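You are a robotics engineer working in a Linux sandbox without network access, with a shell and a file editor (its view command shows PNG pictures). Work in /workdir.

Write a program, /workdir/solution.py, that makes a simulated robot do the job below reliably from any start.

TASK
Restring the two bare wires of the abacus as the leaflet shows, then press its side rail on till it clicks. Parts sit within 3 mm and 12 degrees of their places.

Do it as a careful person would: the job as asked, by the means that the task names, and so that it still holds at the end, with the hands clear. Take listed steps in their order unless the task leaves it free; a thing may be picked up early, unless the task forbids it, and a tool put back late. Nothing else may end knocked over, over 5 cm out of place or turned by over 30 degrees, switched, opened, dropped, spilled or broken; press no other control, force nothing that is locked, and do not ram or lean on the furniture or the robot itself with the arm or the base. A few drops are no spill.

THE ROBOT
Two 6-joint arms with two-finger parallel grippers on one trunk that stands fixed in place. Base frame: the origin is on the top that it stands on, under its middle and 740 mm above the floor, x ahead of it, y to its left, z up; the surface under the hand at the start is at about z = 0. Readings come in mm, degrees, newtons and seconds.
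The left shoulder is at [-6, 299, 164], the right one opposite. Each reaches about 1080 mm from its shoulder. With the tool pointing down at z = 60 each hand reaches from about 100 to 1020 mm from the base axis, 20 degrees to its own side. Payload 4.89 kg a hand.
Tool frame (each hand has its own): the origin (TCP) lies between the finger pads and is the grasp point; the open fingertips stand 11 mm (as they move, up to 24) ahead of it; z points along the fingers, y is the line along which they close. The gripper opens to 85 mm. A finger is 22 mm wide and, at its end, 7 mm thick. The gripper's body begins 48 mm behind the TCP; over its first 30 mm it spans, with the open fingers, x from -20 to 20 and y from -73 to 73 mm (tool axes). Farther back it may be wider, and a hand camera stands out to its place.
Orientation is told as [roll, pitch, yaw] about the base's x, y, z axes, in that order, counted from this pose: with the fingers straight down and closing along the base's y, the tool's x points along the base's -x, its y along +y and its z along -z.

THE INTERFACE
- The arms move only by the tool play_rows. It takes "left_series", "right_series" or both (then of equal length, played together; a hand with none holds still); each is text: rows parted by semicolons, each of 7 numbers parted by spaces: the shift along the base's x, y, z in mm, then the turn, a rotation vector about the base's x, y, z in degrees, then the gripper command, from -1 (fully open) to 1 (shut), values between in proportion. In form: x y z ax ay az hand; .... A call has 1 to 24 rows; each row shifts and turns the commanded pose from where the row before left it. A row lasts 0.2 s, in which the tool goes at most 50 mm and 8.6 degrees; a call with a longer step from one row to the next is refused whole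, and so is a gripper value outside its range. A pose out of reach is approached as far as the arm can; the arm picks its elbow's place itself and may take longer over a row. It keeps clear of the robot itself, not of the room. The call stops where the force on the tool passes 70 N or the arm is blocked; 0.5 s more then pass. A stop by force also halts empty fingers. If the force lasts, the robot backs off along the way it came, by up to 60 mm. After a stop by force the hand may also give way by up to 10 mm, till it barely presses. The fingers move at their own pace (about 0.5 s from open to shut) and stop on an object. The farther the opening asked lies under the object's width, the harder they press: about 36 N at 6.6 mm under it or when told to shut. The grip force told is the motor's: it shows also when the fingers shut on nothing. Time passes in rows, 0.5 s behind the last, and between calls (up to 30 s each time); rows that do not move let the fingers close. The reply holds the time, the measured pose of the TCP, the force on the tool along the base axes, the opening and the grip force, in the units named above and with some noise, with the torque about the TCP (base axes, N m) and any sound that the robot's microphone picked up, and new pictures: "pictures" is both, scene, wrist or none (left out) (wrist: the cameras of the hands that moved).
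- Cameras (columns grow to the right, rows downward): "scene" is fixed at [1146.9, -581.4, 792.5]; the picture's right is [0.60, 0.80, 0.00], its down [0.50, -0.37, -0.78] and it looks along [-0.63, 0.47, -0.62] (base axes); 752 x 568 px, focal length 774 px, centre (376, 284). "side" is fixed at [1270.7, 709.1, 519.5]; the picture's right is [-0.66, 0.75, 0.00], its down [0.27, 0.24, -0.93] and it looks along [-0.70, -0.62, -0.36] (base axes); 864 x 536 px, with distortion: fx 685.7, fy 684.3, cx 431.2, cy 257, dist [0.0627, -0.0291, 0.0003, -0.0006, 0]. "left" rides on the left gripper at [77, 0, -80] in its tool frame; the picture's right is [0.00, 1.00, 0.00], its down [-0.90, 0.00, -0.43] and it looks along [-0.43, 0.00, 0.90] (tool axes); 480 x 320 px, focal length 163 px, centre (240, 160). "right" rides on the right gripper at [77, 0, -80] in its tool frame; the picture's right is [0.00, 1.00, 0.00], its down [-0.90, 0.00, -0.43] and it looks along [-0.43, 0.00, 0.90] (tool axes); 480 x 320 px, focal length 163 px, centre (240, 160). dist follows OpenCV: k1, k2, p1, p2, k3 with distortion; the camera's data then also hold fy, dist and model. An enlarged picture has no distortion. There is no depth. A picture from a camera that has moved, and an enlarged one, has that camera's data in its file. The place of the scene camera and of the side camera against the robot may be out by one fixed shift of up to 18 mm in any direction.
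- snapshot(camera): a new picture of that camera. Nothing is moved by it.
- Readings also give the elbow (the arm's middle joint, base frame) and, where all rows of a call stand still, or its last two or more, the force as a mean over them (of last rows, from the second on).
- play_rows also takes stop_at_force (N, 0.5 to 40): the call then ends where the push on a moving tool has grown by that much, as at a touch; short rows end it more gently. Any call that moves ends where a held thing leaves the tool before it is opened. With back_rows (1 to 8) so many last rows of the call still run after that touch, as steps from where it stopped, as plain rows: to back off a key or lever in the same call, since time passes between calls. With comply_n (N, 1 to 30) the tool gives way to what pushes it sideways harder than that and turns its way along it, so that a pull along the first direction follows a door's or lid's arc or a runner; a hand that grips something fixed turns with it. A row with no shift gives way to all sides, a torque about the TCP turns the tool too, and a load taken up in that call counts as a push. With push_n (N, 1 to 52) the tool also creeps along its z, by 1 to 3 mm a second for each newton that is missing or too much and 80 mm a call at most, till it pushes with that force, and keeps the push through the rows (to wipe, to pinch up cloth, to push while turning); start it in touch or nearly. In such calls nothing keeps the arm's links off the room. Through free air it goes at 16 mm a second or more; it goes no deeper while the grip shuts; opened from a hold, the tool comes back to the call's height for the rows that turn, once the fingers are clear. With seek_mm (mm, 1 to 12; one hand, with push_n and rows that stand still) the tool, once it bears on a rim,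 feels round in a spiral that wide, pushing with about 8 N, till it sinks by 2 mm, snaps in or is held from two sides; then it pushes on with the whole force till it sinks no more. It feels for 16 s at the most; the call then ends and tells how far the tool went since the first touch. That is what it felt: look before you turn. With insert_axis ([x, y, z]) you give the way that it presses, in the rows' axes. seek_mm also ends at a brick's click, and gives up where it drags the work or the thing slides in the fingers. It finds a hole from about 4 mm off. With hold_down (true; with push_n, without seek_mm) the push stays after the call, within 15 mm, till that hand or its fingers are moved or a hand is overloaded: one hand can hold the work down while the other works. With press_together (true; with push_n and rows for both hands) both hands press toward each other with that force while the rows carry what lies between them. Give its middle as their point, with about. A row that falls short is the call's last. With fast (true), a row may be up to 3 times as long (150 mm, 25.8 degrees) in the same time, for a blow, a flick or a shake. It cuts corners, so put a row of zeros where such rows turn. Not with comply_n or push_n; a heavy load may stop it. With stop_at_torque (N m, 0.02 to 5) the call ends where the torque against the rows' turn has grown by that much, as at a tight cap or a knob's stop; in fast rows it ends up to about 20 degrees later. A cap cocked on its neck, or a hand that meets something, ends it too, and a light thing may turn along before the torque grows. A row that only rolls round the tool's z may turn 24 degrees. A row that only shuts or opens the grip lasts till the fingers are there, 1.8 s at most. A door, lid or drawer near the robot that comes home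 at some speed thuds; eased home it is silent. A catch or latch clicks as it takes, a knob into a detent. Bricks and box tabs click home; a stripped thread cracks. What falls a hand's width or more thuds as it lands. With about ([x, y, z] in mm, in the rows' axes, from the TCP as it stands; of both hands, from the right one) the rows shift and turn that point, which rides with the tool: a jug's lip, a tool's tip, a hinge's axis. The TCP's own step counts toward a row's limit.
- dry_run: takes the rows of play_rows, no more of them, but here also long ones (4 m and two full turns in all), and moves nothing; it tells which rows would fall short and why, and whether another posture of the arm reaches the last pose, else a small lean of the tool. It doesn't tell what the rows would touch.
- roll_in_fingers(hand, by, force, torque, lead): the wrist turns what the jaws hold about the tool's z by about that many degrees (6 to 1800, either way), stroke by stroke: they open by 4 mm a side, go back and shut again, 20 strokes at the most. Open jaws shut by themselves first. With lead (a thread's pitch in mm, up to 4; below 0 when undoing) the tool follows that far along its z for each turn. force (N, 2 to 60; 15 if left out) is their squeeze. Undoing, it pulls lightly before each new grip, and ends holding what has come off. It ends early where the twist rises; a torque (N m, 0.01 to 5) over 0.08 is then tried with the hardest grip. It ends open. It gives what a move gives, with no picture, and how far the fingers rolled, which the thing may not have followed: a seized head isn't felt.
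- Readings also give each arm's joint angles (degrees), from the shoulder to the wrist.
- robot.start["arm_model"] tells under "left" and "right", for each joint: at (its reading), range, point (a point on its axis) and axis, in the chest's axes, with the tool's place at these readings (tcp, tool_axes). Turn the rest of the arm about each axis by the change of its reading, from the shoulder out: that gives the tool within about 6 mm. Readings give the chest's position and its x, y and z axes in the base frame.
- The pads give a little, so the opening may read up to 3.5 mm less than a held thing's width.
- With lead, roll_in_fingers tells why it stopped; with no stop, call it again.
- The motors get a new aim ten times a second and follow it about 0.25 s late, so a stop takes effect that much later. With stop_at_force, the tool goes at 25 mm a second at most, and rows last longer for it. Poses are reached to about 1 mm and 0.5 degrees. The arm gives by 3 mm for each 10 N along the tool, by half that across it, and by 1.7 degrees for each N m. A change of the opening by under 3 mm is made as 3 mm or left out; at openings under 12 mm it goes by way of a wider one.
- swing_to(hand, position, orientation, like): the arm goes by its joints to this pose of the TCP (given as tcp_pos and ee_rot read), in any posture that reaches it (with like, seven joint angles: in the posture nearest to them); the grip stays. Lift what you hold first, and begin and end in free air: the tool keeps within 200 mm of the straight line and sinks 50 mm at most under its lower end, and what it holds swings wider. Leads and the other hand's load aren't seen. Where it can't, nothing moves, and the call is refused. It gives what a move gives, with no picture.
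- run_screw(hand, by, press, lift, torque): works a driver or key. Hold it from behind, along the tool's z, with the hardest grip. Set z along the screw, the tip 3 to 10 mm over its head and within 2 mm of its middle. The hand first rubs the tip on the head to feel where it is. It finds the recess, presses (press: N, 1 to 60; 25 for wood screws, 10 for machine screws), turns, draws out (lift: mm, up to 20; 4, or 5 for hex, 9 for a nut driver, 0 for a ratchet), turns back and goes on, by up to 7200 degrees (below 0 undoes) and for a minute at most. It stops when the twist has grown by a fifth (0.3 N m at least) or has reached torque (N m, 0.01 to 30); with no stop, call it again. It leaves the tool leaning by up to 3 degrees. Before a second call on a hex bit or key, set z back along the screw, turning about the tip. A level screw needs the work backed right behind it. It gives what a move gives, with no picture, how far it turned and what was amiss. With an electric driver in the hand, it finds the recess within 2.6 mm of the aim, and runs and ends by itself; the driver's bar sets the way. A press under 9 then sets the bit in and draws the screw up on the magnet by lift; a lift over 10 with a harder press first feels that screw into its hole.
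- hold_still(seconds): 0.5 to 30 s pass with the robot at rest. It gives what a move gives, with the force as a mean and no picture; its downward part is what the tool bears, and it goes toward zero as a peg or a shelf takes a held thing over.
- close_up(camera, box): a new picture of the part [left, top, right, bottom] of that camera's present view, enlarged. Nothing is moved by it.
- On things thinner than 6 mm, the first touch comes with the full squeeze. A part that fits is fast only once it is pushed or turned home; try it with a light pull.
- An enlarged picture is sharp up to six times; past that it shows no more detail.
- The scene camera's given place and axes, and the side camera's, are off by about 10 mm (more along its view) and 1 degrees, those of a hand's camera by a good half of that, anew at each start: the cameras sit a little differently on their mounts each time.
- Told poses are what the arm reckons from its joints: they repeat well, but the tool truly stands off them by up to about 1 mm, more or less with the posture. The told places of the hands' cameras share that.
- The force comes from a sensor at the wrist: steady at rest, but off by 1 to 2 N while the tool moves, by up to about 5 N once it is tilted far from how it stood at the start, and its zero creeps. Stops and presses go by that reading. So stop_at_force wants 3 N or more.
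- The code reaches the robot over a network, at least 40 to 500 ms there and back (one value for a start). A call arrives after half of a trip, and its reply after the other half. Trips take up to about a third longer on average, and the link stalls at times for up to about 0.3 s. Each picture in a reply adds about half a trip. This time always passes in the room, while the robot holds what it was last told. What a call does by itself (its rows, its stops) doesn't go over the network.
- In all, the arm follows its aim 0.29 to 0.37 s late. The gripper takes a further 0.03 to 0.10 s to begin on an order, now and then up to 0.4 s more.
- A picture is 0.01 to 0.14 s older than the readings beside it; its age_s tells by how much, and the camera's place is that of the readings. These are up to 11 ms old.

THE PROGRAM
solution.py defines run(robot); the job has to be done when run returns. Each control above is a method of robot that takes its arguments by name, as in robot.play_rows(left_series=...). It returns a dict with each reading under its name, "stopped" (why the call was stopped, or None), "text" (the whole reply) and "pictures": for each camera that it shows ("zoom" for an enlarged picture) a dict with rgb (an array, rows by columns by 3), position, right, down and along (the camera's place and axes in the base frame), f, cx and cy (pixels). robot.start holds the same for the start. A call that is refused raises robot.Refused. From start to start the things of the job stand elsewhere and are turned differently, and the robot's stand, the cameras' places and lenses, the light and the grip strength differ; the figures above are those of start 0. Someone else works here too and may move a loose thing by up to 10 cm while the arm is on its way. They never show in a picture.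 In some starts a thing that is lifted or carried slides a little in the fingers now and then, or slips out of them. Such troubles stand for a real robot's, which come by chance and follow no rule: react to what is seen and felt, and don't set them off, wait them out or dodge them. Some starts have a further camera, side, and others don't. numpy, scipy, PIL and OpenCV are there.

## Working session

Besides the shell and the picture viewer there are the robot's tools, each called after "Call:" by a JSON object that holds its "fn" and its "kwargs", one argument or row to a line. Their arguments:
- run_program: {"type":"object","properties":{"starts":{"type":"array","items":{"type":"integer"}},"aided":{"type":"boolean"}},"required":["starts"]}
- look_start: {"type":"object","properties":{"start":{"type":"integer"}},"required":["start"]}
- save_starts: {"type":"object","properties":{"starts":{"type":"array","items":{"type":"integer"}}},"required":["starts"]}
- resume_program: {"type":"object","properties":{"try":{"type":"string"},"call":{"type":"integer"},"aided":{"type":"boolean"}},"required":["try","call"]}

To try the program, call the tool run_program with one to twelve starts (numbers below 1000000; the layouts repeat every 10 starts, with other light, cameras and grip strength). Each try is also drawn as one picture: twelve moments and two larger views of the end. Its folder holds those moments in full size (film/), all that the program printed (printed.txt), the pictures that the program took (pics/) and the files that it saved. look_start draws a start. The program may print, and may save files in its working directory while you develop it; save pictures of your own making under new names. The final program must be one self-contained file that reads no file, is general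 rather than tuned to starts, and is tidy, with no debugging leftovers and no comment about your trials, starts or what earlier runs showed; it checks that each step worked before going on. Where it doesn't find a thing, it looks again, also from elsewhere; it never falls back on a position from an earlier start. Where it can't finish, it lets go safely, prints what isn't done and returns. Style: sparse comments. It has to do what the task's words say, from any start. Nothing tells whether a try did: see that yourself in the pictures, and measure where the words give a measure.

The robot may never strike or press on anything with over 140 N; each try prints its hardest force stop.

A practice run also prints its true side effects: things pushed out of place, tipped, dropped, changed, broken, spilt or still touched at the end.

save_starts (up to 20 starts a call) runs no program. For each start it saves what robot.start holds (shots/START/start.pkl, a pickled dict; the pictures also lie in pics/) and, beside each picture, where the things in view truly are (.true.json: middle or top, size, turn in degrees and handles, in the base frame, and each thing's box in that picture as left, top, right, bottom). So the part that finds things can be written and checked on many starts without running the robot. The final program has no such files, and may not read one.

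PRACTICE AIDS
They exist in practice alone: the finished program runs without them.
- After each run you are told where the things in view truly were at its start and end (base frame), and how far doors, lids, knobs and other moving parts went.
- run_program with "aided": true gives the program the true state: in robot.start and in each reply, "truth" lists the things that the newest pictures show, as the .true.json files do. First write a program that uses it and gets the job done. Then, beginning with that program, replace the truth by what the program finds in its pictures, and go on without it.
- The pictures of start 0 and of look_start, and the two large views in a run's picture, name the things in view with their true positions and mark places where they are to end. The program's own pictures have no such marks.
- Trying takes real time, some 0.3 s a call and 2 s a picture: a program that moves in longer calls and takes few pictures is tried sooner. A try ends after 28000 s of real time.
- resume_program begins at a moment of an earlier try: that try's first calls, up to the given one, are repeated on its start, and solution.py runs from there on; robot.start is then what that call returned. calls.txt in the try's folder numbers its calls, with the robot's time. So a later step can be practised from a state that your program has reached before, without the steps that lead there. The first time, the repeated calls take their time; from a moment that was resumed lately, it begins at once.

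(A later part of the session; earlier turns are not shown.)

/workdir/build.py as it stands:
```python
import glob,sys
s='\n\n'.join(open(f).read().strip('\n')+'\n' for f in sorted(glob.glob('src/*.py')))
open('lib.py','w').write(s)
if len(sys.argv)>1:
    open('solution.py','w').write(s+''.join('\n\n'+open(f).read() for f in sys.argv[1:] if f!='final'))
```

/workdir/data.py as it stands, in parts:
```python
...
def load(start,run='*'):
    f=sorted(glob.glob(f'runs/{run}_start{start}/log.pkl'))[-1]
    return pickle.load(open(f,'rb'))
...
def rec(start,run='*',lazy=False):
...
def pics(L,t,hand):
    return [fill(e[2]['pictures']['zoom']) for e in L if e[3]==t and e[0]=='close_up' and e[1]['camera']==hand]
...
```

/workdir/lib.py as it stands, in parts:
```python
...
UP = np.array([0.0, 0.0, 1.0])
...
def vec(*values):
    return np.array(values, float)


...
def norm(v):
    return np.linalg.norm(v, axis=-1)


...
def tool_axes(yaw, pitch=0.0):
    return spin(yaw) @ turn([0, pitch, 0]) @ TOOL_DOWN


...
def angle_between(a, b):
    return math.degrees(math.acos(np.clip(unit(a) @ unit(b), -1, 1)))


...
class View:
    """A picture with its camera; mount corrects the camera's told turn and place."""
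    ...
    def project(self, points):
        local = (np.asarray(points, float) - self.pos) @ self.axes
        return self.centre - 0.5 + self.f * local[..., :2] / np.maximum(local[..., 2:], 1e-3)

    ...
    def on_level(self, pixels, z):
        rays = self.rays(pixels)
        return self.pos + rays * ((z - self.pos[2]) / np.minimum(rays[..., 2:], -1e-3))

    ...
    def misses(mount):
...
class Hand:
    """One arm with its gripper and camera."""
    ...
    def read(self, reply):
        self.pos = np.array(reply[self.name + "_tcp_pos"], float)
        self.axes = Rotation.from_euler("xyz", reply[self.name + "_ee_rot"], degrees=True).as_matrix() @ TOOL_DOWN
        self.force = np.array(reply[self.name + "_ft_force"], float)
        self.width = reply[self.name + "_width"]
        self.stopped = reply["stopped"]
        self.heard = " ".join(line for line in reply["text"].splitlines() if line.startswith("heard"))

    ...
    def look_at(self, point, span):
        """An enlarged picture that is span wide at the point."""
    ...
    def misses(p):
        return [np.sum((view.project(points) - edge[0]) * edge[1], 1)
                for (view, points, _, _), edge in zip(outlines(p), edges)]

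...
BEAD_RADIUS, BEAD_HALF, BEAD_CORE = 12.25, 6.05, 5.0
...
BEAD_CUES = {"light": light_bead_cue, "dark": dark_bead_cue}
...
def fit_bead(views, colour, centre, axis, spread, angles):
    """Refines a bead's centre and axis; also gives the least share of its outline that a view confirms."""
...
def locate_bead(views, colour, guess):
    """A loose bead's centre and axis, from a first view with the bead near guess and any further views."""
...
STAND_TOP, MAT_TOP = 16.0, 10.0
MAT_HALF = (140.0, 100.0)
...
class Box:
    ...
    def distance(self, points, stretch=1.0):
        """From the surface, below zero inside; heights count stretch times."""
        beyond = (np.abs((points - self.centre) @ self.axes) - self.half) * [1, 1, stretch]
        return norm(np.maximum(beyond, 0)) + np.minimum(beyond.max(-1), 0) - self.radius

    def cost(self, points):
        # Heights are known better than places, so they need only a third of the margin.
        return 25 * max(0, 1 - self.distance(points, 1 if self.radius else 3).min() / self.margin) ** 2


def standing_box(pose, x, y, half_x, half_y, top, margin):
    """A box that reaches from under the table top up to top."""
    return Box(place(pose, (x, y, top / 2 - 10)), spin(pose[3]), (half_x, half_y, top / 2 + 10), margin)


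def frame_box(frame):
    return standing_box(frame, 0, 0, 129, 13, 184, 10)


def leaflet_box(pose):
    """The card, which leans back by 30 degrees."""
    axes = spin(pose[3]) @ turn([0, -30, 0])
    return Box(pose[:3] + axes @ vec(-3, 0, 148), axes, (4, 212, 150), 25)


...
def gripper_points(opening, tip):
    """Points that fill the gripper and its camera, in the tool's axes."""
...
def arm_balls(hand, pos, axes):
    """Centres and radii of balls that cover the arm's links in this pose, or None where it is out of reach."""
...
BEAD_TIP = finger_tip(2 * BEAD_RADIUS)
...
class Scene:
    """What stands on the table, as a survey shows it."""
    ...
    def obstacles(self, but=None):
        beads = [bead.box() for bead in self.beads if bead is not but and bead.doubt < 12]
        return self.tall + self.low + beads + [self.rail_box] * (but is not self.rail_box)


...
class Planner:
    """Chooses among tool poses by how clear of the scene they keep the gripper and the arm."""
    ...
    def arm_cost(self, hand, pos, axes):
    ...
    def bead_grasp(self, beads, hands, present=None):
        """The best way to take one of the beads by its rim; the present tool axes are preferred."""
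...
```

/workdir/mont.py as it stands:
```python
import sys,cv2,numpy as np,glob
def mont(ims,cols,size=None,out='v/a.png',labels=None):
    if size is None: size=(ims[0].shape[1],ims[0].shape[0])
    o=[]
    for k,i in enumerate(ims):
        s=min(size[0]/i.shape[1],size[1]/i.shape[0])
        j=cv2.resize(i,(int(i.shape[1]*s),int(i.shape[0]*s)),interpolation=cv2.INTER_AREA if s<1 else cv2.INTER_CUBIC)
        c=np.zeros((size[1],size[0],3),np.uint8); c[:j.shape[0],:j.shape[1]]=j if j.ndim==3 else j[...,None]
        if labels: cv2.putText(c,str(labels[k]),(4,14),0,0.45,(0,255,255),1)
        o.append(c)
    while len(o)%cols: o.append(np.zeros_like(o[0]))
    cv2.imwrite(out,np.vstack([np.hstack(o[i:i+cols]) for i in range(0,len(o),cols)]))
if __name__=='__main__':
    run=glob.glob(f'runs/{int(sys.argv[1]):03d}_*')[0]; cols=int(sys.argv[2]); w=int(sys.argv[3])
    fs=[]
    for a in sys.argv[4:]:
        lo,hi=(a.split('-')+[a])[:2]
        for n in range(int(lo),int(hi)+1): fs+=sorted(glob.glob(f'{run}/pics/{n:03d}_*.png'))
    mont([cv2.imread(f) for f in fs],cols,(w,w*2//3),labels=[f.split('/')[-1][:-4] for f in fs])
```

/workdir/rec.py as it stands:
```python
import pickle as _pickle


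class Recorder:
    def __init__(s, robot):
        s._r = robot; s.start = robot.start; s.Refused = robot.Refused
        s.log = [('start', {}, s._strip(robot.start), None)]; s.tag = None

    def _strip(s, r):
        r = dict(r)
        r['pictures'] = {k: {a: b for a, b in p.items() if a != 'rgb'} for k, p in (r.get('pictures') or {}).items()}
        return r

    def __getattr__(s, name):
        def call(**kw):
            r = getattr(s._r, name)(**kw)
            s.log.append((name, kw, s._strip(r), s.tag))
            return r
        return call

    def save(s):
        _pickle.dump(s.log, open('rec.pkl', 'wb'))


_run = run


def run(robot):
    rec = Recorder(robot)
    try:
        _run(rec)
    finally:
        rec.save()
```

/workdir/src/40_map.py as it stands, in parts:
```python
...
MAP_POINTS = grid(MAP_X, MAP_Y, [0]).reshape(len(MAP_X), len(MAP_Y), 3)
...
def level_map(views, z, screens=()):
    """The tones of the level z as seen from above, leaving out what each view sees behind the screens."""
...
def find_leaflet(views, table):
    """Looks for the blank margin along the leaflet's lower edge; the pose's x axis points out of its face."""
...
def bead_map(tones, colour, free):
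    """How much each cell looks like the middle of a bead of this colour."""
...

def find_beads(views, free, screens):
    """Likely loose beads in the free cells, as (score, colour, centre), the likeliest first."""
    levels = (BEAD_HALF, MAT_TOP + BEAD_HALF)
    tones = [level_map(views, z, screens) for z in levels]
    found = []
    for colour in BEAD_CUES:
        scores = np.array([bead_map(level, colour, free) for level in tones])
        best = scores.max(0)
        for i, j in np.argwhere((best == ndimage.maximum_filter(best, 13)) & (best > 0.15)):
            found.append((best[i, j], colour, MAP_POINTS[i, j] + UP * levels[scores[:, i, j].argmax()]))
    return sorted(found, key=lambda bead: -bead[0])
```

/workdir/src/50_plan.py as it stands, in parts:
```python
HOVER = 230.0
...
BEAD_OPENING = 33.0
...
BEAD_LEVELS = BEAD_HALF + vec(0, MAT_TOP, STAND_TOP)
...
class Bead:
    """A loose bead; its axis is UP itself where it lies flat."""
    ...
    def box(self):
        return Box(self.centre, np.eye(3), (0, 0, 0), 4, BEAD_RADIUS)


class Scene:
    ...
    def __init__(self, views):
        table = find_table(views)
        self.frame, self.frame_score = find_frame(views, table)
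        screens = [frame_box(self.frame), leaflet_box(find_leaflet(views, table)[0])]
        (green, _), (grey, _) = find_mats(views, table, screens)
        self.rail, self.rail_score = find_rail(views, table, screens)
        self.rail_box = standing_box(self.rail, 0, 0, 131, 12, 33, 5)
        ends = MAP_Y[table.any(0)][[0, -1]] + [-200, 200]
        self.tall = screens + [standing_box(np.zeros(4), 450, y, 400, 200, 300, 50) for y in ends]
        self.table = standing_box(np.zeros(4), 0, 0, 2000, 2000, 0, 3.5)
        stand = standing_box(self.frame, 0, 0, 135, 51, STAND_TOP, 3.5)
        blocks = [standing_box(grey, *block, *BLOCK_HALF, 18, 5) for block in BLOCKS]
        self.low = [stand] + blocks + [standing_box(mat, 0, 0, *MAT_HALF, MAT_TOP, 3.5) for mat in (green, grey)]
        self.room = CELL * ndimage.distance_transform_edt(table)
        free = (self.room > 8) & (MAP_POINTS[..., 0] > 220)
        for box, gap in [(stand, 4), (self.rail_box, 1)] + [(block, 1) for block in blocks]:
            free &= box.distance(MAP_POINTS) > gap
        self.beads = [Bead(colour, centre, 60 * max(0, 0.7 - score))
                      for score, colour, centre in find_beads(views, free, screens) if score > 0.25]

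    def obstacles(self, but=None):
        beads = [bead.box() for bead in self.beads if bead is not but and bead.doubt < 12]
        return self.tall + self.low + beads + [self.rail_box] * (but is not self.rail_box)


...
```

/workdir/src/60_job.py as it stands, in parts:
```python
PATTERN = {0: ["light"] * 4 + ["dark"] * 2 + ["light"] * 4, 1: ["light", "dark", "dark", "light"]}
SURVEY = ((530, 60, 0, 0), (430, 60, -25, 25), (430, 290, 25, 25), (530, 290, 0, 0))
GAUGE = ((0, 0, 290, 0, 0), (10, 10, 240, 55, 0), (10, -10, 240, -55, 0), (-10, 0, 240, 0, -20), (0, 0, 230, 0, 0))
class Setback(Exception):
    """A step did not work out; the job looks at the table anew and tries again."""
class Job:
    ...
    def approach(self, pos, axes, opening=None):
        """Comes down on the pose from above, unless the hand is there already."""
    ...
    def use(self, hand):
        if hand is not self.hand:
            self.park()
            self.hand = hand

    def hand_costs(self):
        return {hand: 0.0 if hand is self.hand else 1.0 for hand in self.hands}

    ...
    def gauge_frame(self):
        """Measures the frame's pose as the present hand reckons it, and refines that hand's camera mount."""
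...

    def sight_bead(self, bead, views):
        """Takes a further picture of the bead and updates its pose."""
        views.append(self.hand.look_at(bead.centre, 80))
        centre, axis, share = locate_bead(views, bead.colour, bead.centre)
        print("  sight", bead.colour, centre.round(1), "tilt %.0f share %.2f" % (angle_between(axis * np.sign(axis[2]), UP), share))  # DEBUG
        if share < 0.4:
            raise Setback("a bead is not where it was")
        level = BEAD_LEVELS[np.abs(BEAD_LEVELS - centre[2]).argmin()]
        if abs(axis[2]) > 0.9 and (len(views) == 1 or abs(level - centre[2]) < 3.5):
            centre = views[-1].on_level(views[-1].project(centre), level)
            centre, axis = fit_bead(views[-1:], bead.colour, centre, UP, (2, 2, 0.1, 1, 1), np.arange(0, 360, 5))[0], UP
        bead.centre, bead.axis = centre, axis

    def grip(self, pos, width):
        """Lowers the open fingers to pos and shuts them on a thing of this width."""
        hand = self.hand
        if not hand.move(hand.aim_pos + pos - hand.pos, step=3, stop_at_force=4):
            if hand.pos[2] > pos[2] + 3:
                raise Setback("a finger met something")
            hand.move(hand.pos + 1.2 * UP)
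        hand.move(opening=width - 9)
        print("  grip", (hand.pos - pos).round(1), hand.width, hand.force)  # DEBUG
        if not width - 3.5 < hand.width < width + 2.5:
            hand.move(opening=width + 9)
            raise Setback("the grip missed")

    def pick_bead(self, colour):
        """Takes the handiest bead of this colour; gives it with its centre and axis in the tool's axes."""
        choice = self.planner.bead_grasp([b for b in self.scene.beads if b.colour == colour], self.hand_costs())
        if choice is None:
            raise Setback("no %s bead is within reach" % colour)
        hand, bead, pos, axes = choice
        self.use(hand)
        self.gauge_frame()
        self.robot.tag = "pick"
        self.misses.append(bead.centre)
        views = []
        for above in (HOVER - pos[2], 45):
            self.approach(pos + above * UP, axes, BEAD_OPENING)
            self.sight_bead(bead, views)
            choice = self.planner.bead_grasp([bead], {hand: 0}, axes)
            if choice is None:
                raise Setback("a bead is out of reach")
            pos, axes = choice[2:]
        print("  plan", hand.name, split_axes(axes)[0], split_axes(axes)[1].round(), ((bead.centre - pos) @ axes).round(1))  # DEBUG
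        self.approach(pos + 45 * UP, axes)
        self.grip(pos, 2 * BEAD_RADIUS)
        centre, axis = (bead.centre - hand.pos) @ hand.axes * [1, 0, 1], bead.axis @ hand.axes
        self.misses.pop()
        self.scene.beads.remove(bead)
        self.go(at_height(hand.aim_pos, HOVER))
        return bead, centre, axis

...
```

```bash
cd /workdir && cat > t_v.py <<'E'
from data import *
from lib import *
class R: pass
L=rec(30,'009',True); r=R(); r.start=L[0][2]; H=[Hand(r,n) for n in ('left','right')]
LF=[(338,356,-3),(334,394,4),(302,118,-11),(278,124,-1),(308,126,-4),(344,366,4),(320,140,10),(314,154,10),(336,486,0),(282,110,-7)]
B=[leaflet_box(vec(x,y,0,a)) for x,y,a in LF]
def cl(x,y,z,a,p):
    b=arm_balls(H[0],vec(x,y,z),tool_axes(a,p))
    print((x,y,z,a,p),[round(min(k.distance(b[:,:3])-b[:,3])) for k in B],[int(np.argmin(k.distance(b[:,:3])-b[:,3])) for k in B][3],b[np.argmin(B[3].distance(b[:,:3])-b[:,3])])
for q in [(530,60,330,0,0),(430,60,330,-25,25),(430,290,330,25,25),(530,290,330,0,0),(430,290,330,0,25),(400,290,330,25,25),(430,330,330,25,25),(500,290,330,0,0),(500,350,330,0,0),(430,400,330,25,25),(430,290,330,25,10),(430,290,360,25,25),(380,300,500,0,0),(380,380,500,0,0),(350,300,500,0,0),(430,290,330,-25,25),(480,290,330,25,0)]: cl(*q)
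M=pickle.load(open('mounts2.pkl','rb'))
L=rec(38,'009')
sc=Scene([View(p,M[38,h][0]) for h in ('left','right') for p in pics(L,'survey',h)])
print([(b.colour[0],*b.centre[:2].tolist(),round(float(b.doubt))) for b in sc.beads])
E
python3 t_v.py
```

```text
(530, 60, 330, 0, 0) [90, 82, 97, 50, 87, 89, 60, 56, 86, 70] 13 [ 24.45 284.72 279.58  54.  ]
(430, 60, 330, -25, 25) [90, 82, 97, 51, 88, 89, 61, 58, 86, 72] 13 [ 22.7  283.36 277.41  54.  ]
(430, 290, 330, 25, 25) [58, 65, 53, 5, 42, 73, 16, 12, 60, 25] 12 [ 67.   282.16 258.07  54.  ]
(530, 290, 330, 0, 0) [69, 76, 64, 16, 53, 84, 26, 23, 71, 36] 12 [ 56.01 282.12 258.21  54.  ]
(430, 290, 330, 0, 25) [66, 74, 61, 13, 51, 82, 24, 20, 68, 34] 12 [ 58.53 282.14 258.31  54.  ]
(400, 290, 330, 25, 25) [62, 69, 57, 10, 47, 77, 21, 17, 64, 30] 11 [ 64.69 281.84 233.95  54.  ]
(430, 330, 330, 25, 25) [47, 54, 42, -6, 31, 62, 5, 1, 49, 15] 12 [ 77.92 283.08 257.97  54.  ]
(500, 290, 330, 0, 0) [74, 81, 69, 22, 59, 89, 32, 29, 76, 42] 11 [ 52.32 282.09 234.18  54.  ]
(500, 350, 330, 0, 0) [57, 65, 53, 6, 42, 73, 16, 13, 60, 26] 11 [ 69.16 282.02 233.85  54.  ]
(430, 400, 330, 25, 25) [27, 34, 23, -26, 12, 42, -16, -19, 29, -5] 12 [ 98.15 287.28 257.94  54.  ]
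(430, 290, 330, 25, 10) [74, 81, 69, 22, 59, 89, 33, 29, 76, 42] 11 [ 52.46 281.56 233.16  54.  ]
(430, 290, 360, 25, 25) [57, 65, 53, 4, 42, 73, 15, 12, 60, 25] 12 [ 67.28 282.19 258.1   54.  ]
(380, 300, 500, 0, 0) [77, 82, 71, 32, 64, 89, 39, 34, 81, 48] 11 [ 43.3  281.3  231.01  54.  ]
(380, 380, 500, 0, 0) [43, 51, 38, -3, 29, 58, 9, 6, 45, 14] 7 [107.05 269.74 163.9   64.  ]
(350, 300, 500, 0, 0) [77, 82, 70, 31, 63, 89, 38, 34, 80, 48] 7 [ 67.55 262.71 163.9   64.  ]
(430, 290, 330, -25, 25) [78, 82, 73, 25, 63, 89, 35, 32, 80, 46] 12 [ 46.6  282.79 258.33  54.  ]
(480, 290, 330, 25, 0) [77, 82, 72, 25, 62, 89, 36, 32, 80, 45] 11 [ 49.02 282.05 233.68  54.  ]
[('l', 494.0, -144.0, 0), ('l', 494.0, -84.0, 0), ('l', 390.0, -280.0, 0), ('d', 556.0, -202.0, 0), ('l', 560.0, -86.0, 0), ('l', 626.0, -144.0, 0), ('d', 474.0, -186.0, 0), ('l', 558.0, -144.0, 0), ('d', 590.0, 330.0, 0), ('d', 590.0, 392.0, 0), ('l', 666.0, 2.0, 0), ('d', 232.0, 346.0, 0), ('l', 514.0, 412.0, 0), ('l', 676.0, 426.0, 0), ('l', 486.0, 336.0, 0), ('d', 278.0, 296.0, 15), ('d', 480.0, 278.0, 15), ('d', 660.0, 4.0, 21), ('l', 376.0, -10.0, 23), ('l', 276.0, 278.0, 23), ('l', 572.0, -20.0, 24), ('d', 300.0, 276.0, 25), ('l', 276.0, 82.0, 25), ('l', 232.0, 282.0, 25)]
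```

```bash
cd /workdir && cat > t_v.py <<'E'
from data import *
from lib import *
class R: pass
L=rec(30,'009',True); r=R(); r.start=L[0][2]; H=[Hand(r,n) for n in ('left','right')]
M=pickle.load(open('mounts2.pkl','rb'))
L=rec(38,'009')
sc=Scene([View(p,M[38,h][0]) for h in ('left','right') for p in pics(L,'survey',h)]); P=Planner(sc,H)
b=sc.beads[1]; print(b.centre,sc.frame)
axes=tool_axes(0); pos=b.centre+[0,0,19.25]; pts=gripper_points(33,BEAD_TIP)@axes.T+pos
print([(o.centre,round(o.cost(pts),1)) for o in sc.obstacles(b) if o.cost(pts)>0])
print(P.bead_grasp([b],{h:0 for h in H}))
print([P.arm_cost(h,pos,axes) for h in H])
E
python3 t_v.py
```

```text
[494.   -84.     6.05] [504.  130.    0.   91.2]
[(array([ 524., -144.,   -5.]), np.float64(1769.7))]
(<lib.Hand object at 0x7fa458c76cf0>, <lib.Bead object at 0x7fa456eac050>, array([494. , -84. ,  27.3]), array([[-1.,  0.,  0.],
       [ 0.,  1.,  0.],
       [ 0.,  0., -1.]]))
[np.float64(2.2651215990767217), np.float64(5.86203714641159)]
```

```bash
cd /workdir && python3 - <<'E'
s=open('src/40_map.py').read()
a=s.index('def find_beads')
s=s[:a]+'''def find_beads(views, free, off_mats, screens):
    """Likely loose beads in the free cells, as (score, colour, centre), the likeliest first."""
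    levels = (BEAD_HALF, MAT_TOP + BEAD_HALF)
    tones = [level_map(views, z, screens) for z in levels]
    found = []
    for colour in BEAD_CUES:
        scores = np.array([bead_map(level, colour, free) for level in tones]) * [off_mats > -5, off_mats < 8]
        best = scores.max(0)
        for i, j in np.argwhere((best == ndimage.maximum_filter(best, 13)) & (best > 0.25)):
            found.append((best[i, j], colour, MAP_POINTS[i, j] + UP * levels[scores[:, i, j].argmax()]))
    found.sort(key=lambda bead: -bead[0])
    return [bead for k, bead in enumerate(found) if all(norm(bead[2] - other[2]) > 16 for other in found[:k])]
'''
open('src/40_map.py','w').write(s)
s=open('src/50_plan.py').read()
s=s.replace('''        screens = [frame_box(self.frame), leaflet_box(find_leaflet(views, table)[0])]
''','''        leaflet, _ = find_leaflet(views, table)
        screens = [frame_box(self.frame), leaflet_box(leaflet)]
''')
s=s.replace('''        self.low = [stand] + blocks + [standing_box(mat, 0, 0, *MAT_HALF, MAT_TOP, 3.5) for mat in (green, grey)]
''','''        mats = [standing_box(mat, 0, 0, *MAT_HALF, MAT_TOP, 3.5) for mat in (green, grey)]
        self.low = [stand] + blocks + mats
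''')
s=s.replace('''        for box, gap in [(stand, 4), (self.rail_box, 1)] + [(block, 1) for block in blocks]:
            free &= box.distance(MAP_POINTS) > gap
        self.beads = [Bead(colour, centre, 60 * max(0, 0.7 - score))
                      for score, colour, centre in find_beads(views, free, screens) if score > 0.25]
''','''        for box in [stand, self.rail_box, standing_box(leaflet, -120, 0, 115, 212, 5, 0)] + blocks:
            free &= box.distance(MAP_POINTS) > 2
        off_mats = np.minimum(*(mat.distance(MAP_POINTS) for mat in mats))
        self.beads = [Bead(colour, centre, 80 * max(0, 0.7 - score))
                      for score, colour, centre in find_beads(views, free, off_mats, screens)]
''').replace("bead.doubt < 12","bead.doubt < 16")
open('src/50_plan.py','w').write(s)
s=open('src/60_job.py').read()
s=s.replace("(430, 290, 25, 25), (530, 290, 0, 0)","(430, 260, 20, 25), (530, 270, 0, 0)")
a=s.index('    def sight_bead'); b=s.index('    def grip')
s=s[:a]+'''    def sight_bead(self, bead, views):
        """Takes a further picture of the bead and updates its pose; tells whether it is there."""
        views.append(self.hand.look_at(bead.centre, 80))
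        centre, axis, share = locate_bead(views, bead.colour, bead.centre)
        print("  sight", bead.colour, centre.round(1), "tilt %.0f share %.2f" % (angle_between(axis * np.sign(axis[2]), UP), share))  # DEBUG
        level = BEAD_LEVELS[np.abs(BEAD_LEVELS - centre[2]).argmin()]
        if abs(axis[2]) > 0.9 and (len(views) == 1 or abs(level - centre[2]) < 3.5):
            centre = views[-1].on_level(views[-1].project(centre), level)
            centre, axis = fit_bead(views[-1:], bead.colour, centre, UP, (2, 2, 0.1, 1, 1), np.arange(0, 360, 5))[0], UP
        bead.centre, bead.axis = centre, axis
        return share > 0.4

'''+s[b:]
a=s.index('    def pick_bead'); b=s.index('        print("  plan"')
s=s[:a]+'''    def reach_bead(self, bead, pos, axes):
        """Looks at the bead from high and from low above it; gives the pose to grip it in, or None."""
        views = []
        for above in (HOVER - pos[2], 45):
            self.approach(pos + above * UP, axes, BEAD_OPENING)
            choice = self.sight_bead(bead, views) and self.planner.bead_grasp([bead], {self.hand: 0}, axes)
            if not choice:
                return None
            pos, axes = choice[2:]
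        return pos, axes

    def pick_bead(self, colour):
        """Takes the handiest bead of this colour; gives it with its centre and axis in the tool's axes."""
        while True:
            choice = self.planner.bead_grasp([b for b in self.scene.beads if b.colour == colour], self.hand_costs())
            if choice is None:
                raise Setback("no %s bead is within reach" % colour)
            hand, bead = choice[:2]
            self.use(hand)
            self.gauge_frame()
            self.robot.tag = "pick"
            self.misses.append(bead.centre)
            pose = self.reach_bead(*choice[1:])
            if pose:
                break
            if bead.doubt < 5:
                raise Setback("a bead is not where it was")
            self.scene.beads.remove(bead)
        pos, axes = pose
'''+s[b:]
open('src/60_job.py','w').write(s)
E
python3 build.py rec.py && python3 t_plan.py 32 34 36 39 | grep -v "yaw -0 pitch 0 \[ 0.    0.   19.25\] clear 0.0"
```

```text
32 park [151, 69] survey [95, 96, 60, 66] gauge [[96, 91, 89, 104, 93], [187, 187, 184, 196, 187]]
    l [486.    84.    16.05] 0 r yaw -20 pitch 0 [ 0.    0.   19.25] clear 0.0 arm 2.2 2.2 0.3s
    d [598.    40.     6.05] 0 r yaw 90 pitch 0 [ 0.    0.   19.25] clear 0.5 arm 2.4 2.4 0.5s
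34 park [147, 63] survey [86, 87, 50, 57] gauge [[89, 84, 82, 92, 86], [189, 185, 185, 201, 187]]
    l [ 426.   -186.      6.05] 0 r yaw -0 pitch 0 [ 0.    0.   19.25] clear 0.3 arm 1.5 1.5 0.3s
    d [592.    60.     6.05] 0 r yaw 80 pitch 0 [-6.    0.   19.25] clear 0.0 arm 2.4 2.4 1.2s
36 park [155, 38] survey [60, 61, 25, 31] gauge [[66, 62, 62, 76, 65], [213, 208, 207, 171, 210]]
    l [492.    76.    16.05] 0 r yaw -30 pitch 0 [ 0.    0.   19.25] clear 0.0 arm 2.2 2.2 0.5s
    d [590.   160.    16.05] 0 r yaw -40 pitch 0 [ 0.    0.   19.25] clear 0.0 arm 2.7 2.6 1.0s
    d [580.    58.     6.05] 0 r yaw 90 pitch 0 [-3.    0.   19.25] clear 0.0 arm 2.4 2.4 0.7s
39 park [130, 47] survey [70, 71, 33, 40] gauge [[73, 68, 66, 87, 70], [164, 162, 161, 173, 163]]
    d [602.    30.     6.05] 0 r yaw -10 pitch 0 [ 0.    0.   19.25] clear 0.0 arm 2.4 2.4 1.0s
```

Call:
{"fn": "run_program", "kwargs": {
  "starts": [0]
}}

```text
start 0: the program ran to its end; ended at 246 s after 148 calls; force stops 4, the hardest at 109 N; side effects: loose bead1 is still touched; picture: runs/010_start0/film.png
truly, at the start (base frame, mm): light abacus bead middle [493.0, -136.0, 16.0], turned 90.0 degrees; light abacus bead middle [559.0, -138.0, 16.0], turned 90.0 degrees; light abacus bead middle [466.0, 360.0, 16.0], turned 53.0 degrees; light abacus bead middle [657.0, -265.0, 16.0], turned 150.0 degrees; dark abacus bead middle [494.0, -251.0, 16.0], turned 90.0 degrees; dark abacus bead middle [553.0, 284.0, 16.0], turned 90.0 degrees; light abacus bead middle [557.0, -194.0, 16.0], turned 90.0 degrees; light abacus bead middle [599.0, 11.0, 6.0], turned -5.0 degrees; light abacus bead middle [532.0, 240.0, 6.0], turned 113.0 degrees; light abacus bead middle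 [494.0, -194.0, 16.0], turned 90.0 degrees; light abacus bead middle [601.0, -228.0, 16.0], turned -33.0 degrees; dark abacus bead middle [589.0, 343.0, 16.0], turned 90.0 degrees; dark abacus bead middle [556.0, -253.0, 16.0], turned 90.0 degrees; light abacus bead middle [442.0, 312.0, 16.0], turned -67.0 degrees; abacus side rail middle [525.0, 419.0, 26.0], turned -180.0 degrees; open abacus frame middle [505.0, 80.0, 100.0], turned 90.0 degrees
truly, at the end (base frame, mm): light abacus bead middle [419.0, -480.0, 432.0], turned 90.0 degrees; light abacus bead middle [559.0, -138.0, 16.0], turned 90.0 degrees; light abacus bead middle [466.0, 360.0, 16.0], turned 53.0 degrees; light abacus bead middle [657.0, -265.0, 16.0], turned 150.0 degrees; dark abacus bead middle [494.0, -251.0, 16.0], turned 90.0 degrees; dark abacus bead middle [553.0, 284.0, 16.0], turned 90.0 degrees; light abacus bead middle [557.0, -194.0, 16.0], turned 90.0 degrees; light abacus bead middle [599.0, 11.0, 6.0], turned -5.0 degrees; light abacus bead middle [532.0, 240.0, 6.0], turned 113.0 degrees; light abacus bead middle [411.0, -351.0, 6.0], turned 65.0 degrees; light abacus bead middle [525.0, -348.0, 6.0], turned -11.0 degrees; dark abacus bead middle [589.0, 343.0, 16.0], turned 90.0 degrees; dark abacus bead middle [556.0, -253.0, 16.0], turned 90.0 degrees; light abacus bead middle [531.0, 355.0, 16.0], turned -67.0 degrees; abacus side rail middle [525.0, 419.0, 26.0], turned -180.0 degrees; noodle machine crank middle [276.0, -644.0, 187.0], turned to 0.0 degrees (shut 0.0, open 360.0)
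truly, parts that move: noodle machine crank turns from 0 (shut) to 360 (open) degrees: 0 at the start, 0 to 0 on the way, 0 at the end
4, 0), ('d', 558, -256, 0), ('d', 482, 224, 7), ('l', 652, 426, 13), ('d', 474, 422, 14), ('l', 578, 426, 14), ('d', 434, 422, 14), ('l', 616, 424, 17)]
gauge left [ 0.02  0.06 -0.   -0.48 -1.35 -0.31] [5.0633e+02 8.0290e+01 2.1000e-01 9.0020e+01] [0.96 0.78 0.96 1.   0.95]
  sight light [442.9 312.6  17.4] tilt 6 share 1.00
  sight light [441.1 312.7  24.4] tilt 7 share 0.00
Trying again: a bead is not where it was
survey [506.  78.   0.  90.] 0.67 [ 572.  -538.     0.     4.8] 0.63 [('l', 498, -200, 0), ('l', 606, -236, 0), ('d', 590, 344, 0), ('l', 496, -142, 0), ('l', 560, -200, 0), ('l', 408, 426, 0), ('l', 562, -144, 0), ('d', 554, 284, 0), ('l', 660, -272, 0), ('d', 498, -258, 0), ('l', 466, 362, 0), ('d', 560, -260, 0), ('l', 532, 356, 0), ('l', 532, 240, 0), ('l', 602, 8, 0), ('d', 480, 224, 6), ('l', 272, -542, 6), ('l', 652, 426, 10), ('d', 434, 422, 13), ('l', 616, 424, 13), ('l', 578, 424, 14), ('d', 474, 422, 20)]
gauge right [ 0.18  0.38 -0.06  4.95  0.25 -3.38] [505.31  80.06  -0.95  89.81] [1.   0.98 0.98 0.9  0.62]
  sight light [ 494.7 -193.6   16.9] tilt 6 share 1.00
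  sight light [ 496.  -194.2   11.4] tilt 10 share 0.50
  plan right 17.052025528881444 [ 0. -0.  0.] [ 0.   0.  21.2]
  grip [0.5 0.4 1.6] 22.8 [ 0.  -0.2  2.8]
  lay -9.33483744772014 [-0.32 -0.    0.95] [ 405.8 -350.7   27.8] -0.9426565151847868
  sight light [ 601.7 -227.6   17.2] tilt 6 share 1.00
  sight light [ 602.9 -227.8   12.4] tilt 9 share 0.54
  plan right -26.572475911437778 [ 0. -0.  0.] [ 0.   0.  21.2]
  grip [ 0.7 -0.   0.7] 24.5 [-0.2 -0.1  0.3]
  lay -8.700672791649572 [-0.3   0.    0.95] [ 518.4 -351.8   27.6] -0.22237154565128137
  sight light [ 493.7 -135.    17.2] tilt 7 share 1.00
  sight light [ 494.6 -135.3   12.9] tilt 10 share 0.44
  plan right -0.0 [ 0. -0.  0.] [ 0.   0.  19.2]
  grip [ 1.6  0.4 -0.6] 24.5 [0.5 0.  0.2]
Trying again: the arm did not get there: None
survey [504.  80.   0.  90.] 0.71 [532.  424.    0.   -0.6] 0.67 [('l', 414, -350, 0), ('l', 558, -194, 0), ('d', 590, 344, 0), ('l', 562, -138, 0), ('l', 660, -264, 0), ('d', 496, -250, 0), ('d', 554, 284, 0), ('l', 466, 362, 0), ('l', 602, 10, 0), ('l', 532, 356, 0), ('l', 528, -348, 0), ('d', 560, -252, 0), ('l', 532, 240, 0), ('l', 264, -538, 8), ('d', 506, -540, 9), ('d', 246, -580, 10), ('d', 480, 226, 13), ('l', 708, -352, 16), ('d', 710, -394, 17), ('l', 528, -536, 19)]
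  sight light [466.8 360.4  17.4] tilt 7 share 1.00
Trying again: the arm did not get there: None
gave up
```

```bash
cd /workdir && head -5 runs/010_start0/printed.txt | cut -c1-900; cat > calls.py <<'E'
import sys
from data import *
run,s=sys.argv[1].zfill(3),int(sys.argv[2]); a,b=(int(x) for x in sys.argv[3].split('-')) if len(sys.argv)>3 else (0,9999)
L=rec(s,run,True)
for n,(m,k,r,t) in enumerate(L):
    if a<=n<=b:
        if m=='play_rows':
            h='left' if 'left_series' in k else 'right'
            if len(sys.argv)>4 and not r['stopped']: continue
            print(n,t,h[0],k[h+'_series'].count(';')+1,r[h+'_tcp_pos'],r[h+'_ee_rot'],r[h+'_ft_force'],r[h+'_width'],(r['stopped'] or '')[:200],[l for l in r['text'].splitlines() if l.startswith('heard') or 'short' in l])
        elif m=='close_up' and len(sys.argv)<=4: print(n,t,'pic',os.path.basename(r['pictures']['zoom']['file']))
E
python3 calls.py 10 0 | grep -v "survey pic"
```

```text
BEAD 0 0
survey [508.  78.   0.  90.] 0.63 [ 568.  -524.     0.    -0.6] 0.65 [('d', 592, 344, 0), ('d', 556, 284, 0), ('l', 410, 428, 0), ('l', 604, -234, 0), ('l', 444, 314, 0), ('l', 468, 362, 0), ('l', 660, -270, 0), ('l', 498, -200, 0), ('l', 496, -142, 0), ('l', 560, -198, 0), ('l', 562, -144, 0), ('l', 534, 240, 0), ('d', 496, -254, 0), ('l', 604, 4, 0), ('d', 558, -256, 0), ('d', 482, 224, 7), ('l', 652, 426, 13), ('d', 474, 422, 14), ('l', 578, 426, 14), ('d', 434, 422, 14), ('l', 616, 424, 17)]
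gauge left [ 0.02  0.06 -0.   -0.48 -1.35 -0.31] [5.0633e+02 8.0290e+01 2.1000e-01 9.0020e+01] [0.96 0.78 0.96 1.   0.95]
  sight light [442.9 312.6  17.4] tilt 6 share 1.00
  sight light [441.1 312.7  24.4] tilt 7 share 0.00
1 survey r 9 [529.1, -59.6, 329.5] [-0.2, 0.0, 0.1] [-0.1, 0.1, -0.7] 85.2  []
4 survey r 7 [451.1, -60.3, 330.7] [0.3, 27.3, 18.3] [45.5, 5.9, -2.3] 85.2  ['right hand out of reach, approached as far as the arm can: row 7 (row 7: the arm would meet the other arm; short by 11.0 mm and 4.0 degrees)']
7 survey r 7 [447.1, -77.0, 333.0] [-4.1, 30.0, 11.9] [10.2, 7.5, 0.4] 85.2 stopped in row 3 (left hand): the force on the tool passed its limit at 101 N (the readings are from after the stop) (hand on the other arm); the commanded pose is now the measured one []
10 survey r 6 [463.2, -106.1, 332.4] [-7.9, 20.4, 9.4] [-0.7, 0.5, -0.4] 85.2 stopped in row 3 (left hand): the force on the tool passed its limit at 109 N (the readings are from after the stop) (hand on the other arm); the commanded pose is now the measured one []
13 survey r 9 [457.8, -130.3, 343.1] [-10.9, 19.3, 6.6] [-0.7, 0.9, 0.0] 85.2 stopped in row 3 (left hand): the force on the tool passed its limit at 108 N (the readings are from after the stop) (hand on the other arm); the commanded pose is now the measured one []
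14 survey l 3 [481.1, -15.9, 366.1] [-8.6, -2.6, -12.4] [-0.9, 1.0, -1.0] 85.2 stopped in row 3 (left hand): the force on the tool passed its limit at 88 N (the readings are from after the stop) (hand on the other arm); the commanded pose is now the measured one []
17 survey l 6 [429.4, 60.4, 331.3] [0.7, 25.0, -24.1] [0.0, -1.8, 0.8] 85.2  []
20 survey l 9 [429.9, 260.1, 331.2] [0.8, 25.3, 21.2] [-0.3, -1.4, 0.1] 85.2  []
23 survey l 6 [529.6, 269.9, 330.8] [0.3, 0.4, 1.0] [-0.8, -0.1, 0.1] 85.2  []
26 gauge l 5 [507.2, 93.4, 290.2] [0.4, 0.3, 1.1] [-0.7, 0.2, -0.5] 85.2  []
27 gauge pic 031_zoom.png
28 gauge l 7 [517.2, 104.0, 241.1] [0.4, 0.5, 56.2] [-0.6, -0.6, 0.5] 85.2  []
29 gauge pic 033_zoom.png
30 gauge l 14 [517.2, 84.3, 240.9] [0.2, 0.3, -54.0] [-0.8, 0.3, 0.0] 85.2  []
31 gauge pic 036_zoom.png
32 gauge l 10 [497.6, 94.3, 241.6] [-0.1, -19.7, 1.1] [-0.8, 0.1, -0.5] 85.2  []
33 gauge pic 038_zoom.png
34 gauge l 3 [507.3, 94.6, 231.5] [0.3, 0.2, 0.9] [-0.5, -0.5, 0.1] 85.2  []
35 gauge pic 040_zoom.png
36 pick l 6 [443.0, 315.0, 231.2] [0.1, 0.2, 1.0] [-0.8, -0.3, -0.2] 32.8  []
37 pick pic 043_zoom.png
38 pick l 4 [443.0, 313.5, 81.6] [0.3, 0.4, 0.9] [-0.9, -0.5, 0.2] 32.5  []
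39 pick pic 045_zoom.png
40 survey l 4 [442.5, 313.4, 231.3] [0.3, 0.2, 1.0] [-0.8, -0.2, -0.5] 32.8  []
41 survey l 6 [514.0, 85.7, 340.8] [0.5, 0.3, 1.0] [-0.5, -0.4, -0.6] 32.8  []
44 survey l 7 [414.5, 86.4, 341.6] [0.7, 25.2, -23.9] [-0.1, -1.3, -0.1] 32.8  []
47 survey l 9 [413.9, 285.8, 340.9] [0.5, 25.4, 21.0] [0.1, -0.8, -0.6] 32.8  []
50 survey l 6 [514.6, 295.8, 341.4] [0.4, 0.3, 1.0] [-0.6, 0.2, 0.1] 32.8  []
53 survey l 5 [379.1, 301.2, 500.6] [0.4, 0.0, 1.1] [0.2, -0.2, -0.7] 32.8  []
54 survey r 4 [527.5, -82.5, 326.8] [-0.7, 5.1, -4.5] [-0.3, -0.1, -0.4] 85.2  []
57 survey r 7 [414.6, -84.9, 340.2] [0.3, 24.8, 25.3] [0.5, 0.2, -0.7] 85.2  []
60 survey r 9 [415.1, -285.5, 340.0] [0.4, 24.8, -19.9] [-0.3, 1.0, -0.3] 85.2  []
63 survey r 6 [515.4, -295.0, 340.3] [-0.1, 0.0, 0.0] [-0.1, -0.1, 0.1] 85.2  []
66 gauge r 9 [506.7, 93.1, 289.8] [0.0, 0.0, 0.0] [0.1, -0.2, 0.1] 85.2  []
67 gauge pic 078_zoom.png
68 gauge r 7 [516.2, 102.3, 239.5] [0.2, 0.0, 55.0] [0.0, 0.4, 0.1] 85.2  []
69 gauge pic 080_zoom.png
70 gauge r 14 [516.2, 82.4, 240.4] [0.2, 0.0, -55.0] [0.1, 0.4, -0.5] 85.2  []
71 gauge pic 083_zoom.png
72 gauge r 10 [495.6, 93.4, 239.9] [0.3, -20.1, 0.2] [0.2, 0.1, -0.1] 85.2  []
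73 gauge pic 085_zoom.png
74 gauge r 3 [505.8, 93.8, 230.2] [0.2, -0.4, -0.1] [-0.1, -0.2, 0.0] 85.2  []
75 gauge pic 087_zoom.png
76 pick r 7 [498.0, -199.6, 229.9] [0.2, -0.3, -0.1] [-0.1, 0.4, 0.1] 33.2  []
77 pick pic 090_zoom.png
78 pick r 4 [494.5, -192.9, 80.2] [0.1, -0.3, 0.0] [-0.3, -0.2, 0.3] 33.2  []
79 pick pic 092_zoom.png
80 pick r 4 [494.2, -193.3, 230.2] [0.1, -0.4, -0.1] [0.2, 0.1, -0.6] 33.5  []
81 pick r 3 [496.3, -193.2, 229.8] [0.1, -0.3, 16.9] [0.0, -0.2, -0.4] 33.2  []
82 pick r 4 [496.7, -193.5, 77.9] [0.1, -0.3, 16.8] [0.1, 0.2, 0.4] 33.2  []
83 pick r 16 [496.2, -193.5, 33.3] [0.1, -0.3, 16.8] [-0.4, 0.0, 1.4] 33.5  []
84 pick r 1 [496.5, -193.8, 34.3] [0.0, -0.2, 16.8] [0.0, -0.2, 2.8] 22.8  []
85 pick r 5 [495.6, -193.8, 230.3] [0.0, -0.2, 16.8] [0.3, 0.2, -0.6] 22.8  []
86 lay r 5 [405.4, -350.7, 229.5] [0.3, -9.5, 0.0] [0.3, 0.3, -0.4] 22.8  []
87 lay r 5 [405.4, -350.7, 44.8] [0.2, -9.5, 0.0] [-0.1, 0.2, 0.0] 22.8  []
88 lay r 12 [405.8, -350.7, 27.8] [0.2, -9.5, 0.0] [0.4, 0.0, 0.3] 22.8  []
89 lay r 1 [406.6, -349.5, 29.1] [0.2, -9.5, 0.0] [0.1, 0.0, -0.1] 22.8  []
90 lay r 1 [406.6, -349.5, 29.1] [0.3, -9.5, 0.0] [0.1, 0.0, -0.1] 39.5  []
91 lay r 5 [405.5, -349.3, 229.9] [0.2, -9.6, 0.0] [0.1, 0.1, -0.6] 39.5  []
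92 pick r 6 [606.6, -234.6, 229.3] [0.4, -0.1, -0.1] [-0.2, -0.1, -0.2] 32.5  []
93 pick pic 110_zoom.png
94 pick r 4 [602.9, -226.7, 80.1] [0.4, -0.2, -0.1] [0.1, -0.3, 0.1] 32.5  []
95 pick pic 112_zoom.png
96 pick r 4 [602.8, -226.6, 230.5] [0.4, -0.3, -0.1] [0.1, 0.3, -0.3] 32.5  []
97 pick r 4 [603.6, -227.0, 230.1] [0.4, -0.2, -26.4] [0.5, 0.0, -0.1] 32.5  []
98 pick r 4 [603.2, -226.9, 78.6] [0.4, -0.1, -26.3] [0.4, -0.2, 0.0] 32.5  []
99 pick r 15 [603.6, -227.8, 33.8] [0.4, -0.2, -26.3] [0.2, 0.1, 0.4] 32.5  []
100 pick r 1 [603.6, -227.8, 34.3] [0.3, -0.1, -26.8] [-0.2, -0.1, 0.3] 24.5  []
101 pick r 5 [603.5, -228.3, 230.3] [0.3, -0.1, -26.8] [0.3, -0.2, -0.4] 24.5  []
102 lay r 5 [518.7, -351.4, 229.7] [0.0, -8.7, 0.1] [0.5, 0.2, -0.1] 24.5  []
103 lay r 5 [518.8, -352.1, 44.2] [0.2, -9.0, 0.1] [0.0, 0.3, 0.4] 24.5  []
104 lay r 12 [518.4, -351.8, 27.6] [0.2, -9.0, 0.1] [0.4, -0.2, 0.4] 24.5  []
105 lay r 1 [519.7, -351.7, 29.6] [0.2, -9.0, 0.1] [0.2, -0.1, 0.0] 24.5  []
106 lay r 1 [519.7, -351.7, 29.6] [0.2, -9.0, 0.1] [0.1, 0.1, 0.1] 38.8  []
107 lay r 5 [519.5, -351.5, 230.8] [0.2, -9.0, 0.1] [0.1, 0.3, -0.5] 38.8  []
108 pick r 5 [497.0, -141.7, 230.8] [0.0, -0.1, -0.1] [0.4, -0.2, -0.2] 32.8  []
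109 pick pic 129_zoom.png
110 pick r 4 [495.1, -134.1, 81.1] [0.2, -0.1, -0.1] [0.1, -0.3, 0.4] 32.8  []
111 pick pic 131_zoom.png
112 pick r 1 [492.9, -135.3, 81.6] [0.2, -0.2, -0.1] [0.4, 0.3, 0.3] 32.8  []
113 pick r 16 [493.9, -135.5, 34.7] [0.2, -0.2, -0.1] [0.5, 0.2, 0.2] 32.8  []
114 pick r 1 [493.9, -135.5, 34.7] [0.2, -0.2, -0.1] [0.5, 0.0, 0.2] 24.5  []
115 pick r 5 [492.7, -135.7, 231.2] [0.2, -0.1, -0.1] [0.0, 0.0, 0.0] 24.5  []
116 thread r 5 [437.0, 81.9, 229.5] [0.4, -0.4, -0.1] [0.0, -0.1, -0.2] 24.5  []
117 thread r 2 [508.9, 81.5, 221.8] [0.4, -0.4, -0.1] [-0.2, 0.1, -0.2] 24.5  []
118 survey r 1 [508.9, 81.5, 230.6] [0.4, -0.5, -0.1] [-0.1, 0.0, -0.3] 24.5  []
119 survey r 6 [499.6, -110.2, 350.3] [0.0, 0.0, 0.0] [0.2, 0.6, -0.2] 24.5  []
122 survey r 7 [399.0, -110.0, 350.7] [-0.1, 25.0, 24.8] [0.6, 0.1, 0.0] 24.5  []
125 survey r 9 [399.6, -310.1, 350.4] [0.2, 25.1, -20.1] [-0.3, 0.7, 0.0] 24.5  []
128 survey r 6 [500.1, -320.1, 350.5] [-0.2, 0.3, -0.2] [-0.4, 0.0, 0.2] 24.5  []
131 survey r 5 [419.5, -479.6, 450.5] [0.2, 0.1, -0.3] [0.3, 0.2, -0.4] 24.5  []
132 survey l 7 [499.2, 110.8, 351.3] [0.6, 0.4, 1.0] [-0.3, 0.2, 0.1] 32.8  []
135 survey l 7 [398.8, 110.9, 352.0] [0.7, 25.0, -23.9] [0.5, -0.7, 0.0] 32.8  []
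138 survey l 9 [398.4, 311.1, 351.3] [0.6, 25.3, 20.8] [0.1, -0.5, -0.7] 32.8  []
141 survey l 6 [498.8, 321.7, 351.1] [0.0, 0.3, 0.8] [-1.2, -0.4, -1.5] 32.8  []
144 pick l 3 [464.8, 363.1, 231.2] [-0.1, 0.2, 0.9] [0.0, -0.3, -0.2] 32.8  []
145 pick pic 169_zoom.png
146 pick l 4 [466.1, 361.8, 82.1] [0.0, 0.3, 0.9] [-0.5, -0.1, 0.0] 32.5  []
147 pick l 4 [465.9, 361.8, 230.2] [0.1, 0.1, 0.9] [-0.6, 0.4, -1.0] 32.8  []
148 pick l 7 [379.8, 300.2, 500.0] [0.2, -0.4, 0.3] [-0.4, 0.4, -1.0] 32.8  []
```

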